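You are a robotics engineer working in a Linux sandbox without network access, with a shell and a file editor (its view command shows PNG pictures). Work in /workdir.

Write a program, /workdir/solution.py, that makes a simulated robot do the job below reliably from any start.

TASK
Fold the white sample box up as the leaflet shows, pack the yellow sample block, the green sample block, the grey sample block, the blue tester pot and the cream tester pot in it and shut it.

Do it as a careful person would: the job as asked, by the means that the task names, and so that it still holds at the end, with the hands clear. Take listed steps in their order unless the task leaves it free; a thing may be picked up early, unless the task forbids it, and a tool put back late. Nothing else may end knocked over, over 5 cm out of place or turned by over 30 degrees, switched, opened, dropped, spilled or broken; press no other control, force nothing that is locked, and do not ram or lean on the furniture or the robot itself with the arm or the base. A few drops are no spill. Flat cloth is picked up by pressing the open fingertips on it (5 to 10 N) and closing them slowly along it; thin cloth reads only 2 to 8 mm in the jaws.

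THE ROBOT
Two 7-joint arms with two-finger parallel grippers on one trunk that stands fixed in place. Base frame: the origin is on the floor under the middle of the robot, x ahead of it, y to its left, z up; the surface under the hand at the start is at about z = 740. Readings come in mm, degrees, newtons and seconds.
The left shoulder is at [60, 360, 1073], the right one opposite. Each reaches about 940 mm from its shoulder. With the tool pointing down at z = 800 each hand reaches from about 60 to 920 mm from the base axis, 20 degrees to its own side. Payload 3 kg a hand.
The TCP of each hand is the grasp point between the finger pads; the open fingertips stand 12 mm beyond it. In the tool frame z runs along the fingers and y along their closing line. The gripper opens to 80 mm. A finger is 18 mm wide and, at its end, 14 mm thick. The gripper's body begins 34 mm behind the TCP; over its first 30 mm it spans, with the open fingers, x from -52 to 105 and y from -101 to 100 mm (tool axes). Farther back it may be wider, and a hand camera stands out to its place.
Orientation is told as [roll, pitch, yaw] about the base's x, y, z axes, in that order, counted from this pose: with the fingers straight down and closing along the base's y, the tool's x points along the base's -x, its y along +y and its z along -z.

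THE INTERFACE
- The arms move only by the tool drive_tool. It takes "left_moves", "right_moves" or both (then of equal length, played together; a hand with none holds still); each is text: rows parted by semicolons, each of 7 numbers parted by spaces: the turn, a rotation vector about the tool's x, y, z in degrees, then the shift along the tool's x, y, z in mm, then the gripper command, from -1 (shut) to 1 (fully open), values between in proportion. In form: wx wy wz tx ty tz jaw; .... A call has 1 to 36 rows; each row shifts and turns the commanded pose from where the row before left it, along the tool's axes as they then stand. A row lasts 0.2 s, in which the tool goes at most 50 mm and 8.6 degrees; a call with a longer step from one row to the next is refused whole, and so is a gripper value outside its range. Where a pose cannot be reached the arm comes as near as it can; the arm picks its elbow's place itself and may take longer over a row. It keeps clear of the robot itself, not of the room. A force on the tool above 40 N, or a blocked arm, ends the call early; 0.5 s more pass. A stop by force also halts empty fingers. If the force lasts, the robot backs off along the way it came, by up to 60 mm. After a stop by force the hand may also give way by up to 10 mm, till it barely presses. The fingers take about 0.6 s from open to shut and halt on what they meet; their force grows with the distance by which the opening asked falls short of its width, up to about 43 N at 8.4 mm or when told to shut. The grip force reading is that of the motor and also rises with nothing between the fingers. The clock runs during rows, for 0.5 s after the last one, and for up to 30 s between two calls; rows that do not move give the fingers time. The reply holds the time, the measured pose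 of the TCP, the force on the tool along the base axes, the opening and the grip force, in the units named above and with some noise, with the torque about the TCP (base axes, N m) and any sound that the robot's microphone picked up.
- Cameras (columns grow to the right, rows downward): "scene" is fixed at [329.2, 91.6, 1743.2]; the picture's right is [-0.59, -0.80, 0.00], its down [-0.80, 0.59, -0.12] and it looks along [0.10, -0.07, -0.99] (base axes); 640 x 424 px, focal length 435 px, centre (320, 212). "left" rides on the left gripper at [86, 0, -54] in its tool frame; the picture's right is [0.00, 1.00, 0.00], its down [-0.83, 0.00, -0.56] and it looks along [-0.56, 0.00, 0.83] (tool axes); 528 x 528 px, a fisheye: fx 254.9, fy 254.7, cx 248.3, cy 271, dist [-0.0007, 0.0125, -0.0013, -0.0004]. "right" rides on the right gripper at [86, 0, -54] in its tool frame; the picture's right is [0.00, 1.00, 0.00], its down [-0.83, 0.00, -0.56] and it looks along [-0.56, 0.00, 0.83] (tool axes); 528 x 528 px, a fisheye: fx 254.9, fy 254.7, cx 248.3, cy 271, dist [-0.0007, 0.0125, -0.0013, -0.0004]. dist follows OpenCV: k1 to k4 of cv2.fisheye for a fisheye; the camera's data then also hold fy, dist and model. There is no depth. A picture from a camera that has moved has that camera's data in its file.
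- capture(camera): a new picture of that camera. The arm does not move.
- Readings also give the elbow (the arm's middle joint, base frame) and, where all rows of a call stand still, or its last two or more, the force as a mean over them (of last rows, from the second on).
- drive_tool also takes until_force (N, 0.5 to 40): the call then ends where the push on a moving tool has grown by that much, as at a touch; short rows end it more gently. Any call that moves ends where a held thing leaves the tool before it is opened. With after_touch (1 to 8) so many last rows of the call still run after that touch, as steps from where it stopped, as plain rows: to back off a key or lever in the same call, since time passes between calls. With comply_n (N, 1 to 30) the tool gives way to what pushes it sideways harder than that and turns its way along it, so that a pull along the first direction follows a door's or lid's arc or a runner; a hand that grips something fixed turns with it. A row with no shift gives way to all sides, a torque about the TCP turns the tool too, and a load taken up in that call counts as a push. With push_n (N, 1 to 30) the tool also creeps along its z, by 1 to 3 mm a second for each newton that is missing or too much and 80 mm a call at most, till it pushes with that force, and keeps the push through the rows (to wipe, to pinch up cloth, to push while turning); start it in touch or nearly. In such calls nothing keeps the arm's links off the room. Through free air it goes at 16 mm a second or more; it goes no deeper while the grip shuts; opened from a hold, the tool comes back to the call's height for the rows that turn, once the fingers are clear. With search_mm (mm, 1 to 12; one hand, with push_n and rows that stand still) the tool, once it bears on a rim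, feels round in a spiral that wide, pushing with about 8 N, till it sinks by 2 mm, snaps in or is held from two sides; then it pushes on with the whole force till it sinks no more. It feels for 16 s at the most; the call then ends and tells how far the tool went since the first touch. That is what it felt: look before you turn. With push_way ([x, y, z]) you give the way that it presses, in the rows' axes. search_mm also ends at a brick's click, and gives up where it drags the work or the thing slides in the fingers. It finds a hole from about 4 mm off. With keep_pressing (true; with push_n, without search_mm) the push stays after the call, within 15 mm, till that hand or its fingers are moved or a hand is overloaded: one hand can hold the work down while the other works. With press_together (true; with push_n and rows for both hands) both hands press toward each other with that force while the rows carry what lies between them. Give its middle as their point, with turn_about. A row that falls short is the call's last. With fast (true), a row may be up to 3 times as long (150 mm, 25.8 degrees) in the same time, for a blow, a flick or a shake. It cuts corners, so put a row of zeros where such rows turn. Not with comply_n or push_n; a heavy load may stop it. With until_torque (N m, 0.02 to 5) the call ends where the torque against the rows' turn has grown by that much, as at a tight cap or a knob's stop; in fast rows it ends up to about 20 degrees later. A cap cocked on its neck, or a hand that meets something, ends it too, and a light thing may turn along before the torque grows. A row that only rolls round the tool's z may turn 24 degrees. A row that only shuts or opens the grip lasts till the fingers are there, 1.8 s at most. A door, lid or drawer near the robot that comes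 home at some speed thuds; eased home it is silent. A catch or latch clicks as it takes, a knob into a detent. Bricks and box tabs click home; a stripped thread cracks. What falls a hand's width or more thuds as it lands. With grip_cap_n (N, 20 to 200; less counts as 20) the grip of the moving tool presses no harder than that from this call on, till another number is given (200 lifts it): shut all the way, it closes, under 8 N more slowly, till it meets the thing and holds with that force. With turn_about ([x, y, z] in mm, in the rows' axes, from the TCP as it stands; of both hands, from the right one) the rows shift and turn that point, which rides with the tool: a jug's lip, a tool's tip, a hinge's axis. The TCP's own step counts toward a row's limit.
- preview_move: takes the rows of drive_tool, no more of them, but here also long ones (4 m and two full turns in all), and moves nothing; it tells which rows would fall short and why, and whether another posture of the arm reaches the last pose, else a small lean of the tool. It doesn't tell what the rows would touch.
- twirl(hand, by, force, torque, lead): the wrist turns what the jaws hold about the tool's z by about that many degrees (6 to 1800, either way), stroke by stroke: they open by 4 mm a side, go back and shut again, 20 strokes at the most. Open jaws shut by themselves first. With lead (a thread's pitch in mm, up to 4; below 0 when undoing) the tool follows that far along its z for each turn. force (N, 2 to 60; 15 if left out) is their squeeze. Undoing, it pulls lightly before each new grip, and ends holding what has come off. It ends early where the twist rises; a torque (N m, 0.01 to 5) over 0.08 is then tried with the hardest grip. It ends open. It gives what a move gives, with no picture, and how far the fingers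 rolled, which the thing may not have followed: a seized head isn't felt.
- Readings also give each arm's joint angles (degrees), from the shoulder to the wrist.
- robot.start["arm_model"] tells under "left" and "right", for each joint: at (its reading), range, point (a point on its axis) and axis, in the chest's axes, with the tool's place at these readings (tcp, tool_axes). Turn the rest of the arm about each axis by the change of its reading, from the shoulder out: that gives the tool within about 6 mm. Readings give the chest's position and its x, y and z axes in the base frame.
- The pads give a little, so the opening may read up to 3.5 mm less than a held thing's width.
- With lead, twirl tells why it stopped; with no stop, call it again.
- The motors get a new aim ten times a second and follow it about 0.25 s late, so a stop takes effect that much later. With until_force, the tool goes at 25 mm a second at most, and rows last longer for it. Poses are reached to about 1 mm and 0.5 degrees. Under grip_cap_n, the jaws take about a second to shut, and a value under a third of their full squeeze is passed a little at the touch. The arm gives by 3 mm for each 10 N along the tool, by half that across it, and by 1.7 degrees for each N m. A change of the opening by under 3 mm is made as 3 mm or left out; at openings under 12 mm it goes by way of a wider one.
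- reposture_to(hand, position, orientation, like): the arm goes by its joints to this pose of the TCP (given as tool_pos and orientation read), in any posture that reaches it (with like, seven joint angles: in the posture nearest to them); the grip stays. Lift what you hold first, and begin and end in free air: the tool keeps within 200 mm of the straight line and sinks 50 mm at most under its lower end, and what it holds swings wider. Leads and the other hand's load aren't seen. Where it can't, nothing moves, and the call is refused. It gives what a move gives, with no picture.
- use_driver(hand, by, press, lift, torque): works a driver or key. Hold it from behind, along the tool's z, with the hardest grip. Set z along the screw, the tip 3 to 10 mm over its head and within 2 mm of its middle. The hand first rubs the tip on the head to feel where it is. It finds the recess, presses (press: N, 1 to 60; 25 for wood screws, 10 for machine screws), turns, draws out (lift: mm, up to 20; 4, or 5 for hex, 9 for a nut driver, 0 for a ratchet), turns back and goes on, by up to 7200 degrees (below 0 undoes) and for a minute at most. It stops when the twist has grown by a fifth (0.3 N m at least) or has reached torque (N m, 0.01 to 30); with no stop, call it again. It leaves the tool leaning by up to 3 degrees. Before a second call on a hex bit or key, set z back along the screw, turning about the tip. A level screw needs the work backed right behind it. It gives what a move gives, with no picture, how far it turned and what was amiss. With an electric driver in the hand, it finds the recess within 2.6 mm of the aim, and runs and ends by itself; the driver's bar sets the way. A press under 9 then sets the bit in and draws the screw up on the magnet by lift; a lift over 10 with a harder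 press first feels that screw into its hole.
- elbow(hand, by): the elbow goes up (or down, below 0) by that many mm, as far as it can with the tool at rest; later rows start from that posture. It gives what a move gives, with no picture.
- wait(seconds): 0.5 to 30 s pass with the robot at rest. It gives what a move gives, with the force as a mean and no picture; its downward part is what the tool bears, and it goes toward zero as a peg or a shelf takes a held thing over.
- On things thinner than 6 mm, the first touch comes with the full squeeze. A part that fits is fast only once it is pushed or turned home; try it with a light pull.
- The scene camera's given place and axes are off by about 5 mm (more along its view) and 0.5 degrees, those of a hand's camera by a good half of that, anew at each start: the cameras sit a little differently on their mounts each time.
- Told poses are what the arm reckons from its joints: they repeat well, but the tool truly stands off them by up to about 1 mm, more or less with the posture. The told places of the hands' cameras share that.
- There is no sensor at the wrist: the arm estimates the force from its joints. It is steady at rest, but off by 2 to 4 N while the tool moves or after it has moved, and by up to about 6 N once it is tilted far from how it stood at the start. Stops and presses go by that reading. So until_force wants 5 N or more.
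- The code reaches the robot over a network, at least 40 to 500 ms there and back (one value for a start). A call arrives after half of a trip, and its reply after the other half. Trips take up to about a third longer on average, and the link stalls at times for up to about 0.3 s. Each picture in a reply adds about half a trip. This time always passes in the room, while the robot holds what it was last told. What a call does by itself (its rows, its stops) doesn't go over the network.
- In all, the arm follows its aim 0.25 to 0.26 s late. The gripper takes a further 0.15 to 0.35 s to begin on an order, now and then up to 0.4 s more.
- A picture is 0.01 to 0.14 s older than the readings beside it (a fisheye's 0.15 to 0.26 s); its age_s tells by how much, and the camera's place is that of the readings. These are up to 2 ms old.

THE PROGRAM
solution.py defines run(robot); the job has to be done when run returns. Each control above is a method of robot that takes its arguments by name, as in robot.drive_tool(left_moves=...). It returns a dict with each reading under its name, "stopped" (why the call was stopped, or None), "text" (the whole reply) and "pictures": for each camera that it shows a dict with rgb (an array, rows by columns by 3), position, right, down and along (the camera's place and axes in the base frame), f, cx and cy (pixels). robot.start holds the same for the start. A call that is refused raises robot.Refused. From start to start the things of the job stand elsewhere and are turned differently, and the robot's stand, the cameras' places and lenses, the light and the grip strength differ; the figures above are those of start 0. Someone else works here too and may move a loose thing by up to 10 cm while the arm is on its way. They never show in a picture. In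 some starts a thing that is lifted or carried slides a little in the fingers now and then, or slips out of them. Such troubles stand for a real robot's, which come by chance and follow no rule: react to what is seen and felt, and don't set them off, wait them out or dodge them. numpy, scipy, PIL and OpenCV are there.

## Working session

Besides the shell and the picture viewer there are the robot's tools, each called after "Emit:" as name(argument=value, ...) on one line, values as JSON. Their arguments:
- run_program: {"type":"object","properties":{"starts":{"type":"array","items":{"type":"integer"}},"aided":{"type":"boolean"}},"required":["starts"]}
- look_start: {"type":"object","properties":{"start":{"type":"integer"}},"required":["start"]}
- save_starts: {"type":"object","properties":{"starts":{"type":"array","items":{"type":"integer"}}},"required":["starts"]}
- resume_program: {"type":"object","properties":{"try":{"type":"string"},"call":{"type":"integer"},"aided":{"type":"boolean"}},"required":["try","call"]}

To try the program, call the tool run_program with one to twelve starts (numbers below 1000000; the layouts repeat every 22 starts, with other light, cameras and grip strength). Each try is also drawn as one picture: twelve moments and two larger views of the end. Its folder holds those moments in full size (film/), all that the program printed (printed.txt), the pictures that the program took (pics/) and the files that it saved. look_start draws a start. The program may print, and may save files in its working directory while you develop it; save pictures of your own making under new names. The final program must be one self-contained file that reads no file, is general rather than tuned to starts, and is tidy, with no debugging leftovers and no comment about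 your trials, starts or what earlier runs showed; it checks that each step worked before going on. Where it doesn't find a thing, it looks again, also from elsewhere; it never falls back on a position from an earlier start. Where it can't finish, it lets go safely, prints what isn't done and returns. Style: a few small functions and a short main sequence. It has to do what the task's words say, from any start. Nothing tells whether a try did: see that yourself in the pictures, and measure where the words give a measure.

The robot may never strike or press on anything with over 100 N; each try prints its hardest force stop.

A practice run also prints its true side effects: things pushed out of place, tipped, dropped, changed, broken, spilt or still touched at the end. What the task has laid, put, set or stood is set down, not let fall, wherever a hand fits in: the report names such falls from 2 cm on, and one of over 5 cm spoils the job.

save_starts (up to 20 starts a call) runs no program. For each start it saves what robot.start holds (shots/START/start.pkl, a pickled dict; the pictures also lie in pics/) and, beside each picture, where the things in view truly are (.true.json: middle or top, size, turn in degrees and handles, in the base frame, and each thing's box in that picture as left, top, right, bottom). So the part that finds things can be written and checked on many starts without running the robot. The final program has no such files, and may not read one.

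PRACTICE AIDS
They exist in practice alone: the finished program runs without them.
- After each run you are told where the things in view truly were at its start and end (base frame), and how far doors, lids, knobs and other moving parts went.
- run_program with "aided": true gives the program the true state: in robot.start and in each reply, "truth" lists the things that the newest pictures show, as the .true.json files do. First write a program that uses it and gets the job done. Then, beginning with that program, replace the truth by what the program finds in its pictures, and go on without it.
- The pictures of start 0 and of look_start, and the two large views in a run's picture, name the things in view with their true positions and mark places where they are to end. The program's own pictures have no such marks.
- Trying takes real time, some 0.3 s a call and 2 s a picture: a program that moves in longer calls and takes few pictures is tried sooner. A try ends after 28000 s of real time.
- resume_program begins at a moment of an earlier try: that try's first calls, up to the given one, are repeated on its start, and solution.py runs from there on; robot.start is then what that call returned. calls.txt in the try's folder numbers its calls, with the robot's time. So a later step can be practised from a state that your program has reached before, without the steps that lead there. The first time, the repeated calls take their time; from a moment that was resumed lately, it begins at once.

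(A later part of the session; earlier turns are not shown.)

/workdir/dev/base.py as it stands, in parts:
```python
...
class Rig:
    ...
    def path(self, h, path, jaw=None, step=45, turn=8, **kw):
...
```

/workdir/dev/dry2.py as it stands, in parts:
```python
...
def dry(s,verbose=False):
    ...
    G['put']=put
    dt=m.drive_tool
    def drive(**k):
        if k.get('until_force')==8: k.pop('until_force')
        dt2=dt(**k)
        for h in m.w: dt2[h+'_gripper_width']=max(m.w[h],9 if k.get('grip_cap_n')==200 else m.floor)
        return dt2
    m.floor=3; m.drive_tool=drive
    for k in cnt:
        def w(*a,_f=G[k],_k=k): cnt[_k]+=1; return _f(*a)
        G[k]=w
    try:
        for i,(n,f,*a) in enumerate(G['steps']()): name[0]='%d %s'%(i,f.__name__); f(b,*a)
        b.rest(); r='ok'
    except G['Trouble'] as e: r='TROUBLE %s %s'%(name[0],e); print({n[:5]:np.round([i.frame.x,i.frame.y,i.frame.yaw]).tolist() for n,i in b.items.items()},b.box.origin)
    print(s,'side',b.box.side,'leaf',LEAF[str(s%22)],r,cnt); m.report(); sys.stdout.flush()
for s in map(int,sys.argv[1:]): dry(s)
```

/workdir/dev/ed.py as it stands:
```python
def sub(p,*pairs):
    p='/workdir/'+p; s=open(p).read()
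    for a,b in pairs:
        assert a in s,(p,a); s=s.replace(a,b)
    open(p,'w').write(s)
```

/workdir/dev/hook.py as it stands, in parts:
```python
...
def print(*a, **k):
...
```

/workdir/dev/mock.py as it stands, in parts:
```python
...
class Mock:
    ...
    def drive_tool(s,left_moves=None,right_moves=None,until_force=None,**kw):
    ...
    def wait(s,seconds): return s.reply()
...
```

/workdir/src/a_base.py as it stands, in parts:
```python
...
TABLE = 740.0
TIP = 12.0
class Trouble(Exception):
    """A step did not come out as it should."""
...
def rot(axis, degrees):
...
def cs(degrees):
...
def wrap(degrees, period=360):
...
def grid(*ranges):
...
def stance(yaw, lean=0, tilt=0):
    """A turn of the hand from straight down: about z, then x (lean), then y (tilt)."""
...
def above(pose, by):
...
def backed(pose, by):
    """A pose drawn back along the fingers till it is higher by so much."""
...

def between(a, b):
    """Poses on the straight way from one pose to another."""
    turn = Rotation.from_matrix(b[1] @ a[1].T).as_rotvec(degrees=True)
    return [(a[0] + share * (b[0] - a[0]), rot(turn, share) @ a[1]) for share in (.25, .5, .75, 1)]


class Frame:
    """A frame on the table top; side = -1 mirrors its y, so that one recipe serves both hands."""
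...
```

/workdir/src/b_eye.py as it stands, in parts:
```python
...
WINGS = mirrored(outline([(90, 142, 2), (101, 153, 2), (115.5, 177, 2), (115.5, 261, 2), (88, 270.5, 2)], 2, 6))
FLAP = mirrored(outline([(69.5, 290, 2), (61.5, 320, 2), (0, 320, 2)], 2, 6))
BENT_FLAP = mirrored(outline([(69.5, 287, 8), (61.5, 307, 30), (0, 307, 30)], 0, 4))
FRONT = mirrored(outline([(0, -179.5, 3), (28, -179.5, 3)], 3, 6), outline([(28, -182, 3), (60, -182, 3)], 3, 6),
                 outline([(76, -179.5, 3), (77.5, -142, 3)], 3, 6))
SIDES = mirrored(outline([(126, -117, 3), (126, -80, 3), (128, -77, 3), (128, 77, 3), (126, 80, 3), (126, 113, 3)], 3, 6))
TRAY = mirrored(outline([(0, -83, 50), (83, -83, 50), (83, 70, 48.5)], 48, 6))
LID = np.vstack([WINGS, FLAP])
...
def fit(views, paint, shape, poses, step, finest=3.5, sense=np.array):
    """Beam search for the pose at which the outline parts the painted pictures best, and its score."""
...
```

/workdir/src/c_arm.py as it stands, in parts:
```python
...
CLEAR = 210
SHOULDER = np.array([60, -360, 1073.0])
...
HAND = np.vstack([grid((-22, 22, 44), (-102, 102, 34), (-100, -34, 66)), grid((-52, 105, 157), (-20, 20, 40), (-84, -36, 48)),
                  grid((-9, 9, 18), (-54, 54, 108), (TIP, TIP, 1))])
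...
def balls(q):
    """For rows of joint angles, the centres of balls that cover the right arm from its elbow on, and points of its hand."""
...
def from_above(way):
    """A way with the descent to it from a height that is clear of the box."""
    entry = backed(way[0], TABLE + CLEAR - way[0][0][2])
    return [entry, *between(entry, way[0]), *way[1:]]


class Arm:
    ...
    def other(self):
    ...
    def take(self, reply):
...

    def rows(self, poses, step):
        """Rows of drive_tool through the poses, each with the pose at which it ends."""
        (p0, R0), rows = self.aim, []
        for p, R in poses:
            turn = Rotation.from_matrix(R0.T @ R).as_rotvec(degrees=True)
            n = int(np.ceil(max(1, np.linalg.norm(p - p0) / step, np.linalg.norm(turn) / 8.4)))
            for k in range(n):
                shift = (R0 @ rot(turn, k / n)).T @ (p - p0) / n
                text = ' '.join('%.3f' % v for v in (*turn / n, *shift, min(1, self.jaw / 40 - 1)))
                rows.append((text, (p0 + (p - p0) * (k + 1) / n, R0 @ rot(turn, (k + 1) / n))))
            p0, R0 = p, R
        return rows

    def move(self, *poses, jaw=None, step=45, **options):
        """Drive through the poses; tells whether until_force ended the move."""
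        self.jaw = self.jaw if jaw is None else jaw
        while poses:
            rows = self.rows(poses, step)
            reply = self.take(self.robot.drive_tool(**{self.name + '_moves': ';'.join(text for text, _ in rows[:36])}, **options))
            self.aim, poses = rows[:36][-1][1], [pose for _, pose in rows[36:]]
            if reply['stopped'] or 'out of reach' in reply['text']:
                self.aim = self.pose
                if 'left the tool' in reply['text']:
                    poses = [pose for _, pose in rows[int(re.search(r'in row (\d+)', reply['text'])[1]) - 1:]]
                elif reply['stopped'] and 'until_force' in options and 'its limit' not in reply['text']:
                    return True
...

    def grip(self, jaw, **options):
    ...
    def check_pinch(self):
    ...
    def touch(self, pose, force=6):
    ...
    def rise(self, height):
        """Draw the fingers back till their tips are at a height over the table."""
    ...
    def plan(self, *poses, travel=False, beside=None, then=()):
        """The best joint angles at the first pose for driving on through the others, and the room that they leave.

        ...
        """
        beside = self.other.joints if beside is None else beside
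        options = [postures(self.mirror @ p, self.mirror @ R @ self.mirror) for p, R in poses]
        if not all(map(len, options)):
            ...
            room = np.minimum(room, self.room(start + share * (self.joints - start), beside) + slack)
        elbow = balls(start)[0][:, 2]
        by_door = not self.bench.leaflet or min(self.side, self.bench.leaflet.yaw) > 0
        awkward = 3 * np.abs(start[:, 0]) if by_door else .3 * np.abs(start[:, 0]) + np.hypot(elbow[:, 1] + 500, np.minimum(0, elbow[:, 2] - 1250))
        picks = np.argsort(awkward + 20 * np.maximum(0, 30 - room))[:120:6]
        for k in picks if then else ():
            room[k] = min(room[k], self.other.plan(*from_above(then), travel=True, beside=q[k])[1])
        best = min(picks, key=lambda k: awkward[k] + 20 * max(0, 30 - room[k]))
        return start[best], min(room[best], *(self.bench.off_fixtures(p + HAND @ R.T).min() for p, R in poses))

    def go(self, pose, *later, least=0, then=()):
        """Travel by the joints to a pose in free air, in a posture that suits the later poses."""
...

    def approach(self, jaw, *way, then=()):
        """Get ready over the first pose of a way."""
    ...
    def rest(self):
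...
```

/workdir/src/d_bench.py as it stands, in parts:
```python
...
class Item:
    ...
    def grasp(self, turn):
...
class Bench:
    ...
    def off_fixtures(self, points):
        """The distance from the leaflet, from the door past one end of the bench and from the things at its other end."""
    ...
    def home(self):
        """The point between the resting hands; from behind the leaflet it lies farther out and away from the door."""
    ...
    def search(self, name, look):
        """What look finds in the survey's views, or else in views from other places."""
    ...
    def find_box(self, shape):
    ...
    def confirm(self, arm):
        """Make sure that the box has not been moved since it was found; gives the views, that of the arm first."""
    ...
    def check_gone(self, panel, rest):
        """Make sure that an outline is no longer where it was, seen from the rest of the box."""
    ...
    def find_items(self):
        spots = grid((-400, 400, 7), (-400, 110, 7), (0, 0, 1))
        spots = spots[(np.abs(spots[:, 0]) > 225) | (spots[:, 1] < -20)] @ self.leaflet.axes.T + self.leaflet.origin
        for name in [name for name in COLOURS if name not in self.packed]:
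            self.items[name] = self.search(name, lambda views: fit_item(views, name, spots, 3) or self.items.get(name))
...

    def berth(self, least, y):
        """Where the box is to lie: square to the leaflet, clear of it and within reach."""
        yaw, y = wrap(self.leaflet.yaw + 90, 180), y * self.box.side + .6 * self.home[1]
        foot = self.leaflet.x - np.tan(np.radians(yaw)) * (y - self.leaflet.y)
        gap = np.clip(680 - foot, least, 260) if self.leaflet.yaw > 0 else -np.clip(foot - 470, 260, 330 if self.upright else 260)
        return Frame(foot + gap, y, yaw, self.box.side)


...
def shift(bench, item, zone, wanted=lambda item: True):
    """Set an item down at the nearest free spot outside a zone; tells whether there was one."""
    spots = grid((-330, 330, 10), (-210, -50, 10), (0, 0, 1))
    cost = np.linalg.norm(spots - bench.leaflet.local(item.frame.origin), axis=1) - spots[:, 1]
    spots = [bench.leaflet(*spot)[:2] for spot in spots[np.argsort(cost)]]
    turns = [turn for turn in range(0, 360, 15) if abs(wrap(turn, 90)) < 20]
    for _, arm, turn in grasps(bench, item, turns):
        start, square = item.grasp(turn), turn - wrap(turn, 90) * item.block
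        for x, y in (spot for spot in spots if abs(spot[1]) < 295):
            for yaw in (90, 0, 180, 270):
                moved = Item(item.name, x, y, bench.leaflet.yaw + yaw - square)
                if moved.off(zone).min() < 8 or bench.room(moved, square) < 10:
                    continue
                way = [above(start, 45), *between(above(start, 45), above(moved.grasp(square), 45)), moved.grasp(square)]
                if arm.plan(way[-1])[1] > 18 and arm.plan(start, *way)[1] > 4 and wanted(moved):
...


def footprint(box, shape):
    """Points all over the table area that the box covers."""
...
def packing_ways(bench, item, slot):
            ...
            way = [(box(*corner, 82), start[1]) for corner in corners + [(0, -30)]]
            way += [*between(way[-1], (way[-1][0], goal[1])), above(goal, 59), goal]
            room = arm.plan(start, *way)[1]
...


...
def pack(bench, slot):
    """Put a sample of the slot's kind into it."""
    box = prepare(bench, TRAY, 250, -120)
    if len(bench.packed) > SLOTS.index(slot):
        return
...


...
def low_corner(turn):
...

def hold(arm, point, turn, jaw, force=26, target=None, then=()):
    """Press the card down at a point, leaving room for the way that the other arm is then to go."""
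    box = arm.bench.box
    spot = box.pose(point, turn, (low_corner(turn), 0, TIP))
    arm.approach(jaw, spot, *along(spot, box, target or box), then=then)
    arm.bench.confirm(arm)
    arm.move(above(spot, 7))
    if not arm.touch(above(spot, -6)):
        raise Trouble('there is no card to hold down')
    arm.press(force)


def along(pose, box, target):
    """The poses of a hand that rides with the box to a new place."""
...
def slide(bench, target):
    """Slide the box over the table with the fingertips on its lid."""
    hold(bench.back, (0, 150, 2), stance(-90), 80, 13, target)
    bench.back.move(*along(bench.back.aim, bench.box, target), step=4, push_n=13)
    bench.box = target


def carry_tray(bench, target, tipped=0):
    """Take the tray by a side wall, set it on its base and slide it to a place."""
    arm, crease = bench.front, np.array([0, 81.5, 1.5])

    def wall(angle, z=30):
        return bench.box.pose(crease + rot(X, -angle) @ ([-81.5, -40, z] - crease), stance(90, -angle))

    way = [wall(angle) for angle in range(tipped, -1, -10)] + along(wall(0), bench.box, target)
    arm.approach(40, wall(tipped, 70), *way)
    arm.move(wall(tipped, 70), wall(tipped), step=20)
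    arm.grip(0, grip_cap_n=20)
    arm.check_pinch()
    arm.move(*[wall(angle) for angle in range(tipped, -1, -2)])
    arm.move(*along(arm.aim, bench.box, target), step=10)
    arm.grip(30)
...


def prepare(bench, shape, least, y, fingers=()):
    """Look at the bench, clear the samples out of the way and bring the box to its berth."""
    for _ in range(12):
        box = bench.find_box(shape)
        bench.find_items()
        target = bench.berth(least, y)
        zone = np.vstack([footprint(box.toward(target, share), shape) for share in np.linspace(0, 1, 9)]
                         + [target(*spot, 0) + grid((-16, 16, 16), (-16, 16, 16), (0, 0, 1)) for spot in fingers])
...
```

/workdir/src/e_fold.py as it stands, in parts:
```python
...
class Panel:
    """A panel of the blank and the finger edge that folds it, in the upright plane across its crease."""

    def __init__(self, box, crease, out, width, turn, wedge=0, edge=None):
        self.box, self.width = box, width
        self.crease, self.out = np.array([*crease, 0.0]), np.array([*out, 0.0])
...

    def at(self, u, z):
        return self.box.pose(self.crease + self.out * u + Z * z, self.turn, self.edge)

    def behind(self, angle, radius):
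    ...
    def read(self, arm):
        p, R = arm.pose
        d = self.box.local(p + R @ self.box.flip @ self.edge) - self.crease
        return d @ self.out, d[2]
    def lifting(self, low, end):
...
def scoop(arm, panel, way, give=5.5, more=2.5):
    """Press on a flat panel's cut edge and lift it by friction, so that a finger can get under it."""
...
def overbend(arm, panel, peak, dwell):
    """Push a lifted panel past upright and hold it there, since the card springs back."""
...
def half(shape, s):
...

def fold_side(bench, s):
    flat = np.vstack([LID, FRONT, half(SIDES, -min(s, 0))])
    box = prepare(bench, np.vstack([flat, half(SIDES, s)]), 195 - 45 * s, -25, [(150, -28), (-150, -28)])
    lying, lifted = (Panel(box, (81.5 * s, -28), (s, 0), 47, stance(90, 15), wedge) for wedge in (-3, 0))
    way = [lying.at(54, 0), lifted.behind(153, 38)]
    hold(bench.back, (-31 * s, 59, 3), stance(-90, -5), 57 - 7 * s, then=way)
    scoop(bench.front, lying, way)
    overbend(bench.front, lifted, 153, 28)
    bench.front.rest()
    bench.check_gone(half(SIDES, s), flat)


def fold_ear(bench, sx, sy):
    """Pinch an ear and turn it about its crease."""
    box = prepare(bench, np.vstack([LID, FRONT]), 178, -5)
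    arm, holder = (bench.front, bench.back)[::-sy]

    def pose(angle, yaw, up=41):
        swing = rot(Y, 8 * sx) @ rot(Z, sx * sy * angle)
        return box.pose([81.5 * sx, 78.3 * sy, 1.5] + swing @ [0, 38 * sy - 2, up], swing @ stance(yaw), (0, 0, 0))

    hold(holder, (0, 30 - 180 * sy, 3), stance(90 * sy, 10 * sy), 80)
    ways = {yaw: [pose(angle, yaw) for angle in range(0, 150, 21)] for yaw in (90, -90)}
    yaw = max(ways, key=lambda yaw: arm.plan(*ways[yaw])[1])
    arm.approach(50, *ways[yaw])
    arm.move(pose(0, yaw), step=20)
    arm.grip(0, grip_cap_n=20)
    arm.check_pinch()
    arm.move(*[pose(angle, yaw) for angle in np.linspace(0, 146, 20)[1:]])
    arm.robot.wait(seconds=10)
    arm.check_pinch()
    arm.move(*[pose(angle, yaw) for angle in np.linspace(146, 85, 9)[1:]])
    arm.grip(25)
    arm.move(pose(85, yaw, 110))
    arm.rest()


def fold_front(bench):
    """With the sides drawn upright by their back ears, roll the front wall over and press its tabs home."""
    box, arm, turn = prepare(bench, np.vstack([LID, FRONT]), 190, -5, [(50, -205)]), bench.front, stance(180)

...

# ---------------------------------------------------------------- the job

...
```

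View /tmp/a.png

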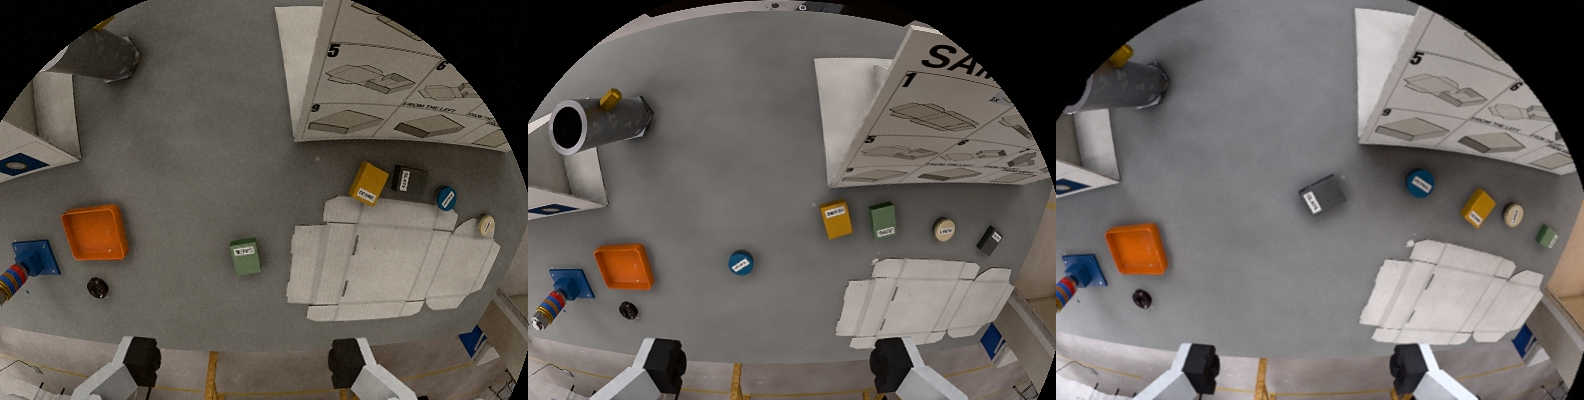

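```bash
cd /workdir; mkdir -p bak; cp -r src bak/src_ctx8
cat > /tmp/e1.py <<'E'
import sys; sys.path.insert(0,'dev')
from ed import sub
sub('src/c_arm.py',
("""        picks = np.argsort(awkward + 20 * np.maximum(0, 30 - room))[:120:6]
        for k in picks if then else ():
            room[k] = min(room[k], self.other.plan(*from_above(then), travel=True, beside=q[k])[1])
        best = min(picks, key=lambda k: awkward[k] + 20 * max(0, 30 - room[k]))
        return start[best], min(room[best], *(self.bench.off_fixtures(p + HAND @ R.T).min() for p, R in poses))
""","""
        def cost(k):
            return awkward[k] + 20 * np.maximum(0, 30 - room[k])

        best, *rest = np.argsort(cost(slice(None)))[:120:6]
        for k in [best, *rest] if then else ():
            if cost(k) <= cost(best):
                room[k] = min(room[k], self.other.plan(*from_above(then), travel=True, beside=q[k])[1])
                best = min(best, k, key=cost)
        return start[best], min(room[best], *(self.bench.off_fixtures(p + HAND @ R.T).min() for p, R in poses))
"""),
("awkward = 3 * np.abs(start[:, 0]) if by_door else .3 * np.abs(start[:, 0]) + np.hypot(elbow[:, 1] + 500, np.minimum(0, elbow[:, 2] - 1250))",
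 """if by_door:
            awkward = 3 * np.abs(start[:, 0]) + 30 * np.maximum(0, -start[:, 1])
        else:
            awkward = .3 * np.abs(start[:, 0]) + np.hypot(elbow[:, 1] + 500, np.minimum(0, elbow[:, 2] - 1250))"""),
("""        elbow = balls(start)[0][:, 2]
        by_door = not self.bench.leaflet or min(self.side, self.bench.leaflet.yaw) > 0
        if by_door:""","""        elbow = balls(start)[0][:, 2]
        if not self.bench.leaflet or min(self.side, self.bench.leaflet.yaw) > 0:"""),
("""    def go(self, pose""","""    def room_for(self, way, then=()):
        \"\"\"The room that the arm has to come down and go a way, while the other arm goes the way then.\"\"\"
        alone = min(arm.plan(*from_above(poses), travel=True)[1] for arm, poses in ((self, way), (self.other, then)) if poses)
        return self.plan(*from_above(way), travel=True, then=then)[1] if alone > 0 else alone

    def go(self, pose"""))
sub('src/d_bench.py',
("""    def berth(self, least, y):
        \"\"\"Where the box is to lie: square to the leaflet, clear of it and within reach.\"\"\"
        yaw, y = wrap(self.leaflet.yaw + 90, 180), y * self.box.side + .6 * self.home[1]
        foot = self.leaflet.x - np.tan(np.radians(yaw)) * (y - self.leaflet.y)
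        gap = np.clip(680 - foot, least, 260) if self.leaflet.yaw > 0 else -np.clip(foot - 470, 260, 330 if self.upright else 260)
        return Frame(foot + gap, y, yaw, self.box.side)
""","""    def pose(self, *place):
        return self.box.pose(*place)

    def berth(self, shape, gap, y, room):
        \"\"\"Where the box is to lie: square to the leaflet, near a gap and a y, and where room tells that the hands fit.\"\"\"
        here, way, tried = self.box, np.sign(self.leaflet.yaw), []
        yaw, y = wrap(self.leaflet.yaw + 90, 180), y * here.side + .6 * self.home[1]
        foot = self.leaflet.x - np.tan(np.radians(yaw)) * (y - self.leaflet.y)
        gap = gap if way > 0 else np.clip(foot - 470, 260, 330 if self.upright else 260)
        for offset in sorted(grid((-60, 60, 20), (-200, 200, 40), (0, 0, 1)), key=np.linalg.norm):
            self.box = Frame(*Frame(foot + way * gap, y, yaw)(*offset)[:2], yaw, here.side)
            clear = self.off_fixtures(footprint(self.box, shape)).min()
            tried.append((min(clear, room()) if clear > 10 else -np.inf, self.box))
            if tried[-1][0] > 18:
                break
        self.box = here
        return max(tried, key=lambda found: found[0])[1]
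"""),
("""def hold(arm, point, turn, jaw, force=26, target=None, then=()):
    \"\"\"Press the card down at a point, leaving room for the way that the other arm is then to go.\"\"\"
    box = arm.bench.box
    spot = box.pose(point, turn, (low_corner(turn), 0, TIP))
    arm.approach(jaw, spot, *along(spot, box, target or box), then=then)
    arm.bench.confirm(arm)
    arm.move(above(spot, 7))
    if not arm.touch(above(spot, -6)):
        raise Trouble('there is no card to hold down')
    arm.press(force)
""","""class Hold:
    \"\"\"A hand that presses the card down at a point, leaving room for the way that the other hand is to go.\"\"\"

    def __init__(self, arm, point, turn, way=tuple):
        self.arm, self.place, self.way = arm, (point, turn, (low_corner(turn), 0, TIP)), way

    def room(self):
        return self.arm.room_for([self.arm.bench.pose(*self.place)], self.way())

    def press(self, jaw, force=26, target=None):
        arm, box = self.arm, self.arm.bench.box
        spot = box.pose(*self.place)
        arm.approach(jaw, spot, *along(spot, box, target or box), then=self.way())
        arm.bench.confirm(arm)
        arm.move(above(spot, 7))
        if not arm.touch(above(spot, -6)):
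            raise Trouble('there is no card to hold down')
        arm.press(force)
"""),
("    hold(bench.back, (0, 150, 2), stance(-90), 80, 13, target)\n","    Hold(bench.back, (0, 150, 2), stance(-90)).press(80, 13, target)\n"),
("""def carry_tray(bench, target, tipped=0):
    \"\"\"Take the tray by a side wall, set it on its base and slide it to a place.\"\"\"
    arm, crease = bench.front, np.array([0, 81.5, 1.5])

    def wall(angle, z=30):
        return bench.box.pose(crease + rot(X, -angle) @ ([-81.5, -40, z] - crease), stance(90, -angle))

    way = [wall(angle) for angle in range(tipped, -1, -10)] + along(wall(0), bench.box, target)
    arm.approach(40, wall(tipped, 70), *way)
    arm.move(wall(tipped, 70), wall(tipped), step=20)
    arm.grip(0, grip_cap_n=20)
    arm.check_pinch()
    arm.move(*[wall(angle) for angle in range(tipped, -1, -2)])
""","""def at_wall(bench, tipped, z=30):
    \"\"\"The pose that pinches a side wall of the tray, which is tipped about its back crease.\"\"\"
    return bench.pose([0, 81.5, 1.5] + rot(X, -tipped) @ [-81.5, -121.5, z - 1.5], stance(90, -tipped))


def righting(bench, tipped):
    return [at_wall(bench, tipped, 70)] + [at_wall(bench, angle) for angle in range(tipped, -1, -10)]


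def carry_tray(bench, target, tipped=0):
    \"\"\"Take the tray by a side wall, set it on its base and slide it to a place.\"\"\"
    arm, way = bench.front, righting(bench, tipped)
    arm.approach(40, *way, *along(way[-1], bench.box, target))
    arm.move(*way[:2], step=20)
    arm.grip(0, grip_cap_n=20)
    arm.check_pinch()
    arm.move(*[at_wall(bench, angle) for angle in range(tipped, -1, -2)])
"""),
("""def prepare(bench, shape, least, y, fingers=()):
    \"\"\"Look at the bench, clear the samples out of the way and bring the box to its berth.\"\"\"
    for _ in range(12):
        box = bench.find_box(shape)
        bench.find_items()
        target = bench.berth(least, y)
""","""def prepare(bench, shape, gap, y, room, fingers=()):
    \"\"\"Look at the bench, clear the samples out of the way and bring the box to its berth.\"\"\"
    target = None
    for _ in range(16):
        box = bench.find_box(shape)
        bench.find_items()
        target = target or bench.berth(shape, gap, y, room)
"""),
("    box = prepare(bench, TRAY, 250, -120)\n","    box = prepare(bench, TRAY, 250, -120, lambda: bench.front.room_for(righting(bench, 0)))\n"),
("""    spots = grid((-330, 330, 10), (-210, -50, 10), (0, 0, 1))
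    cost = np.linalg.norm(spots - bench.leaflet.local(item.frame.origin), axis=1) - spots[:, 1]
    spots = [bench.leaflet(*spot)[:2] for spot in spots[np.argsort(cost)]]
""","""    spots = bench.parking(item)
"""),
("""        for x, y in (spot for spot in spots if abs(spot[1]) < 295):
            for yaw in (90, 0, 180, 270):
""","""        for x, y, _ in spots[np.hypot(*(spots - SHOULDER @ arm.mirror).T[:2]) < 780]:
            for yaw in (90, 0, 180, 270):
"""),
("""    def pose(self, *place):""","""    def parking(self, item):
        \"\"\"Spots for a sample, best first: along the leaflet, or away from the door where the leaflet leaves little room.\"\"\"
        rear, local = self.leaflet.yaw > 0, grid((-600, 600, 12), (-290, -50, 12), (0, 0, 1))
        spots = local @ self.leaflet.axes.T + self.leaflet.origin
        cost = np.linalg.norm(spots - item.frame.origin, axis=1) - local[:, 1] + 2 * rear * spots[:, 1]
        low, high = (self.end - 840, self.end - 80) if rear else (-295, 295)
        return np.array([spot for spot in spots[np.argsort(cost)] if low < spot[1] < high])

    def pose(self, *place):"""),
("spots = grid((-400, 400, 7), (-400, 110, 7), (0, 0, 1))\n        spots = spots[(np.abs(spots[:, 0]) > 225) | (spots[:, 1] < -20)] @ self.leaflet.axes.T + self.leaflet.origin\n",
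 "spots = grid((-602, 602, 7), (-400, 110, 7), (0, 0, 1))\n        spots = spots[(np.abs(spots[:, 0]) > 225) | (spots[:, 1] < -20)] @ self.leaflet.axes.T + self.leaflet.origin\n        spots = spots[np.abs(spots[:, 1] * np.sign(self.leaflet.yaw) + 430 - self.end) < 430]\n"))
E
python3 /tmp/e1.py
python3 - <<'E'
import re
s=open('/workdir/src/e_fold.py').read()
a=s.index('def fold_side'); b=s.index('# ---------------------------------------------------------------- the job')
new='''def fold_side(bench, s):
    flat = np.vstack([LID, FRONT, half(SIDES, -min(s, 0))])
    lying, lifted = (Panel(bench, (81.5 * s, -28), (s, 0), 47, stance(90, 15), wedge) for wedge in (-3, 0))
    hold = Hold(bench.back, (-31 * s, 59, 3), stance(-90, -5), lambda: [lying.at(54, 0), lifted.at(55, 3), lifted.behind(153, 38)])
    prepare(bench, np.vstack([flat, half(SIDES, s)]), 200 - 45 * s, -25, hold.room, [(150, -28), (-150, -28)])
    hold.press(57 - 7 * s)
    scoop(bench.front, lying, hold.way())
    overbend(bench.front, lifted, 153, 28)
    bench.front.rest()
    bench.check_gone(half(SIDES, s), flat)


def fold_ear(bench, sx, sy):
    """Pinch an ear and turn it about its crease."""
    arm, holder = (bench.front, bench.back)[::-sy]

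    def pose(angle, yaw, up=41):
        swing = rot(Y, 8 * sx) @ rot(Z, sx * sy * angle)
        return bench.pose([81.5 * sx, 78.3 * sy, 1.5] + swing @ [0, 38 * sy - 2, up], swing @ stance(yaw), (0, 0, 0))

    def way(yaw):
        return [pose(angle, yaw) for angle in range(0, 150, 21)]

    def best_yaw():
        return max((90, -90), key=lambda yaw: arm.plan(*way(yaw))[1])

    hold = Hold(holder, (0, 30 - 180 * sy, 3), stance(90 * sy, 10 * sy), lambda: way(best_yaw()))
    prepare(bench, np.vstack([LID, FRONT]), 185, -5, hold.room)
    hold.press(80)
    yaw = best_yaw()
    arm.approach(50, *way(yaw))
    arm.move(pose(0, yaw), step=20)
    arm.grip(0, grip_cap_n=20)
    arm.check_pinch()
    arm.move(*[pose(angle, yaw) for angle in np.linspace(0, 146, 20)[1:]])
    arm.robot.wait(seconds=10)
    arm.check_pinch()
    arm.move(*[pose(angle, yaw) for angle in np.linspace(146, 85, 9)[1:]])
    arm.grip(25)
    arm.move(pose(85, yaw, 110))
    arm.rest()


def fold_front(bench):
    """With the sides drawn upright by their back ears, roll the front wall over and press its tabs home."""
    arm, turn = bench.front, stance(180)

    def finger(angle, back):
        (c, s), (c2, s2) = cs(angle), cs(2 * angle)
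        return bench.pose((50, -81.5 + 6.6 * s + 33 * s2 - 1.5 * c2 - back, 48.8 + 6.6 * c + 33 * c2 + 1.5 * s2), turn)

    lying = Panel(bench, (50, -112.5), (0, -1), 70, stance(180, 0, 6), -2)
    hold = Hold(bench.back, (0, 90, 48), stance(-90, -3), lambda: [lying.at(77, 0), finger(35, 14), finger(72, 15)])
    prepare(bench, np.vstack([LID, FRONT]), 185, -5, hold.room, [(50, -205)])
    hold.press(78)
    bench.back.press(26, 67)
    scoop(arm, lying, hold.way(), 5, 2)
    way = Panel(bench, (50, -81.5), (0, -1), 101, turn).lifting(10, 87)
    arm.move(way[0])
    arm.move(*way[1:], step=12)
    arm.move(*[finger(angle, 14) for angle in range(0, 40, 5)], step=8)
    for jaw in (16, 32, 50):
        arm.move(*[finger(35, 14 + jaw / 2)] * 3, jaw=jaw)
    for angle, jaw in ((42, 50), (48, 52), (54, 51), (60, 41), (66, 35), (72, 30)):
        arm.move(*[finger(angle, jaw / 2)] * 3, jaw=jaw)
    arm.move(bench.pose((50, -68.4, 12.5), turn), step=4)
    bench.back.rise(60)
    for _ in range(4):
        arm.move(*[bench.pose((50, -78.2, 14.5), turn)] * 4, jaw=0, grip_cap_n=200)
        if arm.width < 6:
            raise Trouble('the front wall is not between the fingers')
        arm.grip(14)
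        arm.touch(bench.pose((50, -78.2, 1), turn), 12)
        arm.move(*[arm.aim] * 8, push_n=22)
        arm.aim = arm.pose
        if bench.clicks:
            return arm.grip(40)
    raise Trouble('the tabs did not click home')


def raise_back(bench):
    """Fold the back crease by tipping the tray over while the lid is held flat."""
    arm = bench.front

    def finger(angle, press):
        return bench.pose([0, 81.5, 1.5] + rot(X, -angle) @ [0, press - 164.5, 12], stance(90, 10), (-9, 0, TIP))

    hold = Hold(bench.back, (0, 254, 2), stance(-90, -20), lambda: [finger(0, -15), finger(45, 2), finger(92, 2)])
    prepare(bench, LID, 190, -170, hold.room, [(0, -100)])
    hold.press(80, 22)
    arm.approach(0, *hold.way())
    arm.move(above(finger(0, -15), 20), finger(0, -8))
    arm.move(finger(0, 4), step=3)
    arm.move(*[finger(angle, 4 if angle < 30 else 2) for angle in np.linspace(0, 92, 36)[1:]])
    arm.robot.wait(seconds=20)
    arm.move(*[finger(angle, 1) for angle in range(92, 55, -3)], finger(56, -25))
    arm.rest()
    bench.check_gone(TRAY, LID)


def fold_flap(bench):
    """Bend the flap only a little: its spring against the front wall is what keeps the lid shut."""
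    lying = Panel(bench, (0, 281.3), (0, 1), 39, stance(0, 0, 8), -3)
    lifted = Panel(bench, (0, 281.3), (0, 1), 39, stance(-90, -8), edge=(-9, 0, TIP))
    hold = Hold(bench.front, (0, 147, 2), stance(90), lambda: [lying.at(46, 0), lifted.at(47, 3), lifted.behind(96, 30)])
    prepare(bench, LID, 190, -170, hold.room, [(0, 343)])
    hold.press(80, 28)
    scoop(bench.back, lying, hold.way(), 4.5, 1.5)
    overbend(bench.back, lifted, 96, .5)
    bench.back.rest()
    bench.check_gone(FLAP, WINGS)


def fold_wing(bench, s, rest):
    lying, lifted = (Panel(bench, (77 * s, 255), (s, 0), 38, stance(-90, -15), wedge) for wedge in (-3, 0))
    hold = Hold(bench.front, (-10 * s, 147, 2), stance(90), lambda: [lying.at(45, 0), lifted.at(46, 3), lifted.behind(160, 29)])
    prepare(bench, np.vstack([half(WINGS, s), half(WINGS, 1)]), 195 - 40 * s, -170, hold.room, [(137 * s, 244)])
    hold.press(70, 28)
    scoop(bench.back, lying, hold.way(), 4.5, 1.5)
    overbend(bench.back, lifted, 160, 15)
    bench.back.rest()
    bench.check_gone(half(WINGS, s), rest)


def set_upright(bench):
    carry_tray(bench, prepare(bench, BENT_FLAP, 195, -170, lambda: bench.front.room_for(righting(bench, 40))), 40)
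    bench.find_box(TRAY)


def shut(bench):
    """Swing the lid over, steer its flap in behind the front wall and press it level."""
    front, back = bench.front, bench.back

    def lid(angle):
        c, s = cs(angle)
        hinge, radius, up = (1.5, 195 + angle / 12, 22) if angle <= 70 else (1.5, 179, 0)
        if angle > 90:
            hinge, radius = 48.3, np.interp(angle, (94, 118), (132, 92))
        return bench.pose((0, 81.5 + radius * c + 1.5 * s, hinge + radius * s - 1.5 * c), stance(-90, -20), (-9, 0, TIP - up))

    def flap(angle, radius=38, back=0):
        (c, s), (c2, s2) = cs(22), cs(angle)
        return bench.pose((0, 81.5 - 153 * c - radius * c2 - back, 48.3 + 153 * s - radius * s2), stance(90, 24), (-9, 0, TIP - 8))

    hold = Hold(front, (0, -80, 51), stance(90, 28), lambda: [*map(lid, range(26, 160, 26))])
    prepare(bench, TRAY, 190, -120, hold.room)
    hold.press(70, 10)
    back.go(bench.pose((0, 340, 190), stance(-90, -20)), *map(lid, range(26, 183, 26)))
    back.move(lid(26), jaw=0)
    back.move(*map(lid, range(30, 132, 4)), step=15)
    front.rise(56)
    front.move(flap(0, 90), jaw=60)
    back.move(*map(lid, [*range(134, 159, 4), 159]), step=15)
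    front.move(flap(26, 70), flap(26, 45), step=15)
    front.move(flap(26, 39), *map(flap, range(29, 88, 3)), step=3)
    for angle, way in ((161, 1), (163, 3), (165, 5), (167, 6.5), (169, 8)):
        back.move(lid(angle), step=1.5)
        front.move(flap(86, 38, way), step=3)
    front.move(flap(86, 38, 20), step=3)
    front.move(flap(0, 130))
    back.move(*map(lid, range(170, 183)))
    back.robot.wait(seconds=20)
    back.move(above(back.aim, 25), step=2)


'''
s=s[:a]+new+s[b:]
s=s.replace("""    def __init__(self, box, crease, out, width, turn, wedge=0, edge=None):
        self.box, self.width = box, width""","""    def __init__(self, bench, crease, out, width, turn, wedge=0, edge=None):
        self.bench, self.width = bench, width""").replace("return self.box.pose(self.crease","return self.bench.pose(self.crease").replace("""        p, R = arm.pose
        d = self.box.local(p + R @ self.box.flip @ self.edge) - self.crease""","""        (p, R), box = arm.pose, self.bench.box
        d = box.local(p + R @ box.flip @ self.edge) - self.crease""")
open('/workdir/src/e_fold.py','w').write(s)
p='/workdir/dev/dry2.py'; s=open(p).read()
s=s.replace("    for k in cnt:\n","""    bt=B.berth; log=[]
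    def berth(self,shape,gap,y,room):
        import time; t=time.time(); rs=[]
        r=bt(self,shape,gap,y,lambda:(rs.append(room()),rs[-1])[1])
        log.append('%s:(%d,%d)%d/%d'%(name[0].split()[0],-L.local(r.origin)[1],r.y,max(-99,max(rs)),len(rs)))
        if os.environ.get('V'): print(' ',log[-1],'%.0fs'%(time.time()-t),flush=True)
        return r
    B.berth=berth
    for k in cnt:
""").replace("    print(s,'side'","    print(*log); print(s,'side'")
open(p,'w').write(s)
E
sed -i 's/timeout 560/timeout 1500/; s/cut -c1-150/cut -c1-${W:-330}/' dall
V=1 timeout 570 ./dall 5 1 >/dev/null; cut -c1-170 /tmp/dry5.txt | grep -v '^      q'; cut -c1-170 /tmp/dry1.txt | grep -v '^      q'
```

```text
  1:(262,25)21/27 6s
  1 fold_side yello right 90 [583. -51.  71.] -> [ 610. -367.  760.]
  1 fold_side blue  left 0 [587. 103. 147.] -> [ 607. -173.  760.]
  1 fold_side cream left 0 [622. 237.  -9.] -> [ 626. -134.  760.]
  2:(133,-58)15/56 5s
  2 fold_side grey  left 180 [569.  22.   0.] -> [528. 300. 760.]
  2 fold_side cream right 165 [ 626. -134.  278.] -> [ 639. -399.  760.]
  2 fold_side green right 0 [ 710. -228.  -80.] -> [ 671. -370.  760.]
  3:(143,-41)29/5 1s
  3 fold_ear blue  right 0 [ 607. -173.  188.] -> [ 605. -331.  760.]
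  4:(183,-36)18/1 1s
  5:(163,-38)33/2 0s
  6:(183,-36)18/1 1s
  7:(183,-36)32/1 0s
  8:(188,-201)33/1 0s
  9:(188,-201)34/1 0s
  10:(252,-198)22/3 1s
   left [705. -53. 950.] [96, 100, 100, 96, 92, 88, 72, 60, 0, 0, 0] hand [185, 163, 142, 120, 99, 108, 118, 128, 137, 147, 157]
{'yello': [610.0, -367.0, 98.0], 'green': [671.0, -370.0, 368.0], 'grey ': [528.0, 300.0, 98.0], 'blue ': [605.0, -331.0, 98.0], 'cream': [639.0, -399.0, 113.0]} [ 726.17
1:(262,25)21/27 2:(133,-58)15/56 3:(143,-41)29/5 4:(183,-36)18/1 5:(163,-38)33/2 6:(183,-36)18/1 7:(183,-36)32/1 8:(188,-201)33/1 9:(188,-201)34/1 10:(252,-198)22/3
5 side 1 leaf [502, 42, 98.0] TROUBLE 10 fold_wing the left arm has no room {'shift': 7, 'slide': 8, 'carry_tray': 0}
   1 fold_side/put | side 3 r@rd19;
   1 fold_side/rest | arm 19 plate/l7@rd96; hand 6 block/plate@rd138;
   1 fold_side/overbend | arm 15 plate/l7@rd75;
   2 fold_side/take | leaf 8 lplate@ld19;
   2 fold_side/put | leaf 4 lplate@ld19;
   2 fold_side/scoop | arm 18 l6/plate@rd13;
  1:(264,22)27/3 1s
  2:(154,23)21/1 0s
  2 fold_side yello right 270 [ 447. -153. -168.] -> [ 463. -322.  760.]
  2 fold_side green left 270 [ 523.    6. -103.] -> [ 466. -286.  760.]
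  2 fold_side grey  left 90 [545. 124.  68.] -> [516. 144. 760.]
  3:(184,3)40/1 0s
  4:(184,3)19/1 2s
  5:(184,3)34/1 0s
  6:(184,3)19/1 1s
  7:(184,3)32/1 0s
  8:(189,168)32/1 0s
  8 raise_back blue  left 0 [599. 259.  72.] -> [640. 325. 760.]
  9:(189,168)32/1 0s
  10:(254,167)32/3 2s
  11:(154,168)39/1 0s
  11 fold_wing grey  left 90 [516. 144.  85.] -> [ 470. -238.  760.]
  12:(194,168)31/1 0s
  13:(249,118)39/1 0s
  13 pack yello right 0 [ 463. -322.  -95.] -> [ 507. -229.  760.]
  13:(249,118)39/1 0s
  13 pack yello left 180 [ 507. -229.  355.] -> [697.  67. 763.]
  14:(249,118)39/1 0s
  14 pack cream left 0 [594. 326.  15.] -> [701. 114. 763.]
  15:(249,118)39/1 0s
  15 pack blue  left 270 [640. 325. 355.] -> [705. 161. 763.]
  16:(249,118)39/1 0s
  16 pack green right 90 [ 466. -286.   -5.] -> [ 543. -232.  760.]
  16:(249,118)39/1 0s
  16 pack green left 180 [ 543. -232.   -5.] -> [655. 125. 763.]
  17:(249,118)39/1 0s
  17 pack grey  right 0 [ 470. -238.  175.] -> [ 471. -226.  760.]
  17:(249,118)39/1 0s
  17 pack grey  left 0 [ 471. -226.  175.] -> [748. 117. 763.]
  18:(189,118)35/1 0s
1:(264,22)27/3 2:(154,23)21/1 3:(184,3)40/1 4:(184,3)19/1 5:(184,3)34/1 6:(184,3)19/1 7:(184,3)32/1 8:(189,168)32/1 9:(189,168)32/1 10:(254,167)32/3 11:(154,168)39/1 12:(
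1 side -1 leaf [452, 125, 85.0] ok {'shift': 8, 'slide': 7, 'carry_tray': 3}
   2 fold_side/put | q6 7 r@rd19;
   11 fold_wing/put | leaf 3 lbody@ld64;
   13 pack/put | door -25 l@ld81;
   17 pack/put | door 2 l@ld82;
```

```bash
cd /workdir; cat > /tmp/e2.py <<'E'
import sys; sys.path.insert(0,'dev')
from ed import sub
sub('src/a_base.py',
("""def between(a, b):
    \"\"\"Poses on the straight way from one pose to another.\"\"\"
    turn = Rotation.from_matrix(b[1] @ a[1].T).as_rotvec(degrees=True)
    return [(a[0] + share * (b[0] - a[0]), rot(turn, share) @ a[1]) for share in (.25, .5, .75, 1)]
""","""def subdivided(poses, step, turn_step):
    \"\"\"The poses after the first, with more put in between so that no step is longer than these.\"\"\"
    fine = []
    for (p0, R0), (p, R) in zip(poses, poses[1:]):
        turn = Rotation.from_matrix(R0.T @ R).as_rotvec(degrees=True)
        n = int(np.ceil(max(1, np.linalg.norm(p - p0) / step, np.linalg.norm(turn) / turn_step)))
        fine += [(p0 + (p - p0) * k / n, R0 @ rot(turn, k / n)) for k in range(1, n + 1)]
    return fine
"""))
sub('src/c_arm.py',
("""    entry = backed(way[0], TABLE + CLEAR - way[0][0][2])
    return [entry, *between(entry, way[0]), *way[1:]]
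""","""    return [backed(way[0], TABLE + CLEAR - way[0][0][2]), *way]
"""),
("""    def rows(self, poses, step):
        \"\"\"Rows of drive_tool through the poses, each with the pose at which it ends.\"\"\"
        (p0, R0), rows = self.aim, []
        for p, R in poses:
            turn = Rotation.from_matrix(R0.T @ R).as_rotvec(degrees=True)
            n = int(np.ceil(max(1, np.linalg.norm(p - p0) / step, np.linalg.norm(turn) / 8.4)))
            for k in range(n):
                shift = (R0 @ rot(turn, k / n)).T @ (p - p0) / n
                text = ' '.join('%.3f' % v for v in (*turn / n, *shift, min(1, self.jaw / 40 - 1)))
                rows.append((text, (p0 + (p - p0) * (k + 1) / n, R0 @ rot(turn, (k + 1) / n))))
            p0, R0 = p, R
        return rows
""","""    def row(self, start, end):
        turn = Rotation.from_matrix(start[1].T @ end[1]).as_rotvec(degrees=True)
        return ' '.join('%.3f' % v for v in (*turn, *(end[0] - start[0]) @ start[1], min(1, self.jaw / 40 - 1)))
"""),
("""            rows = self.rows(poses, step)
            reply = self.take(self.robot.drive_tool(**{self.name + '_moves': ';'.join(text for text, _ in rows[:36])}, **options))
            self.aim, poses = rows[:36][-1][1], [pose for _, pose in rows[36:]]
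""","""            fine = subdivided([self.aim, *poses], step + 1e-6, 8.4)
            rows = ';'.join(map(self.row, [self.aim, *fine], fine[:36]))
            reply = self.take(self.robot.drive_tool(**{self.name + '_moves': rows}, **options))
            self.aim, poses = fine[:36][-1], fine[36:]
"""),
("poses = [pose for _, pose in rows[int(re.search(r'in row (\\d+)', reply['text'])[1]) - 1:]]","poses = fine[int(re.search(r'in row (\\d+)', reply['text'])[1]) - 1:]"),
("""        beside = self.other.joints if beside is None else beside
""","""        beside, poses = self.other.joints if beside is None else beside, [poses[0], *subdivided(poses, 60, 25)]
"""))
sub('src/d_bench.py',
("way = [above(start, 45), *between(above(start, 45), above(moved.grasp(square), 45)), moved.grasp(square)]","way = [above(start, 45), above(moved.grasp(square), 45), moved.grasp(square)]"),
("way += [*between(way[-1], (way[-1][0], goal[1])), above(goal, 59), goal]","way += [(way[-1][0], goal[1]), above(goal, 59), goal]"),
("    box = prepare(bench, TRAY, 250, -120, lambda: bench.front.room_for(righting(bench, 0)))\n",
 "    box = prepare(bench, TRAY, 250, -120, lambda: min(arm.room_for(righting(bench, 0)) for arm in bench.arms))\n"),
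("""    def room(self):
        return self.arm.room_for([self.arm.bench.pose(*self.place)], self.way())

    def press(self, jaw, force=26, target=None):
        arm, box = self.arm, self.arm.bench.box
        spot = box.pose(*self.place)
        arm.approach(jaw, spot, *along(spot, box, target or box), then=self.way())
        arm.bench.confirm(arm)
        arm.move(above(spot, 7))
        if not arm.touch(above(spot, -6)):
""","""    def spots(self):
        return [box.pose(*self.place) for box in (self.arm.bench.box, self.target) if box]

    def room(self):
        return self.arm.room_for(self.spots(), self.way())

    def press(self, jaw, force=26):
        arm, spots = self.arm, self.spots()
        arm.approach(jaw, *spots, then=self.way())
        arm.bench.confirm(arm)
        arm.move(above(spots[0], 7))
        if not arm.touch(above(spots[0], -6)):
"""),
("""way=tuple):
        self.arm, self.place, self.way = arm, (point, turn, (low_corner(turn), 0, TIP)), way
""","""way=tuple, target=None):
        self.arm, self.place, self.way, self.target = arm, (point, turn, (low_corner(turn), 0, TIP)), way, target
"""),
("""    Hold(bench.back, (0, 150, 2), stance(-90)).press(80, 13, target)
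    bench.back.move(*along(bench.back.aim, bench.box, target), step=4, push_n=13)
""","""    holds = [Hold(arm, (0, 150, 2), stance(yaw), target=target) for arm, yaw in ((bench.back, -90), (bench.front, 90))]
    hold = max(holds, key=lambda hold: min(hold.room(), 20))
    hold.press(80, 13)
    hold.arm.move(*along(hold.arm.aim, bench.box, target), step=4, push_n=13)
"""))
E
python3 /tmp/e2.py; V=1 timeout 570 ./dall 5 1 >/dev/null; for s in 5 1; do cut -c1-250 /tmp/dry$s.txt | grep -v '^      q' | grep -v '^  [0-9]*:' ; done
```

```text
  1 fold_side yello right 90 [583. -51.  71.] -> [ 610. -367.  760.]
  1 fold_side blue  left 0 [587. 103. 147.] -> [ 607. -173.  760.]
  1 fold_side cream left 0 [622. 237.  -9.] -> [ 626. -134.  760.]
  2 fold_side grey  left 180 [569.  22.   0.] -> [528. 300. 760.]
  2 fold_side cream right 165 [ 626. -134.  278.] -> [ 639. -399.  760.]
  2 fold_side green right 0 [ 710. -228.  -80.] -> [ 671. -370.  760.]
  3 fold_ear blue  right 0 [ 607. -173.  188.] -> [ 605. -331.  760.]
  2 fold_side yello right 270 [ 447. -153. -168.] -> [ 463. -322.  760.]
  2 fold_side green left 270 [ 523.    6. -103.] -> [ 466. -286.  760.]
  2 fold_side grey  left 90 [545. 124.  68.] -> [516. 144. 760.]
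  8 raise_back blue  left 0 [599. 259.  72.] -> [640. 325. 760.]
  11 fold_wing grey  left 90 [516. 144.  85.] -> [ 470. -238.  760.]
  13 pack yello right 0 [ 463. -322.  -95.] -> [551. 128. 760.]
  13 pack yello left 180 [551. 128. 355.] -> [654.  31. 763.]
  14 pack cream left 0 [594. 326.  15.] -> [658.  77. 763.]
  15 pack blue  left 90 [640. 325. 355.] -> [662. 124. 763.]
  16 pack grey  right 0 [ 470. -238.  175.] -> [611.  89. 763.]
  17 pack green right 180 [ 466. -286.   -5.] -> [705.  80. 763.]
1:(264,22)27/3 2:(154,23)18/1 3:(184,3)40/1 4:(184,3)18/1 5:(184,3)34/1 6:(184,3)19/1 7:(184,3)32/1 8:(189,168)32/1 9:(189,168)38/1 10:(254,167)32/3 11:(154,168)39/1 12:(194,168)31/1 13:(209,82)24/12 13:(209,82)24/12 14:(209,82)24/12 15:(209,82)24/12
1 side -1 leaf [452, 125, 85.0] ok {'shift': 6, 'slide': 7, 'carry_tray': 3}
   2 fold_side/put | q6 7 r@rd19;
   11 fold_wing/put | leaf 3 lbody@ld64;
   13 pack/take | q6 7 r@rd19;
   16 pack/put | leaf 9 rplate@rd82;
   17 pack/put | leaf 9 rplate@rd82;
```

```bash
cd /workdir; pgrep -af dry2 | head; tail -8 /tmp/dry5.txt | cut -c1-200; grep -n "subdivided\|between(" src/*.py | cut -c1-140
```

```text
10806 timeout 1500 python3 dev/dry2.py 5
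  6:(183,-36)18/1 1s
  7:(183,-36)32/1 0s
  8:(188,-201)33/1 0s
  9:(188,-201)34/1 0s
  10:(252,-198)22/3 1s
  11:(153,-201)25/1 0s
  12:(193,-201)40/1 0s
  13:(247,46)20/65 9s
src/a_base.py:58:def subdivided(poses, step, turn_step):
src/c_arm.py:90:            fine = subdivided([self.aim, *poses], step + 1e-6, 8.4)
src/c_arm.py:138:        beside, poses = self.other.joints if beside is None else beside, [poses[0], *subdivided(poses, 60, 25)]
```

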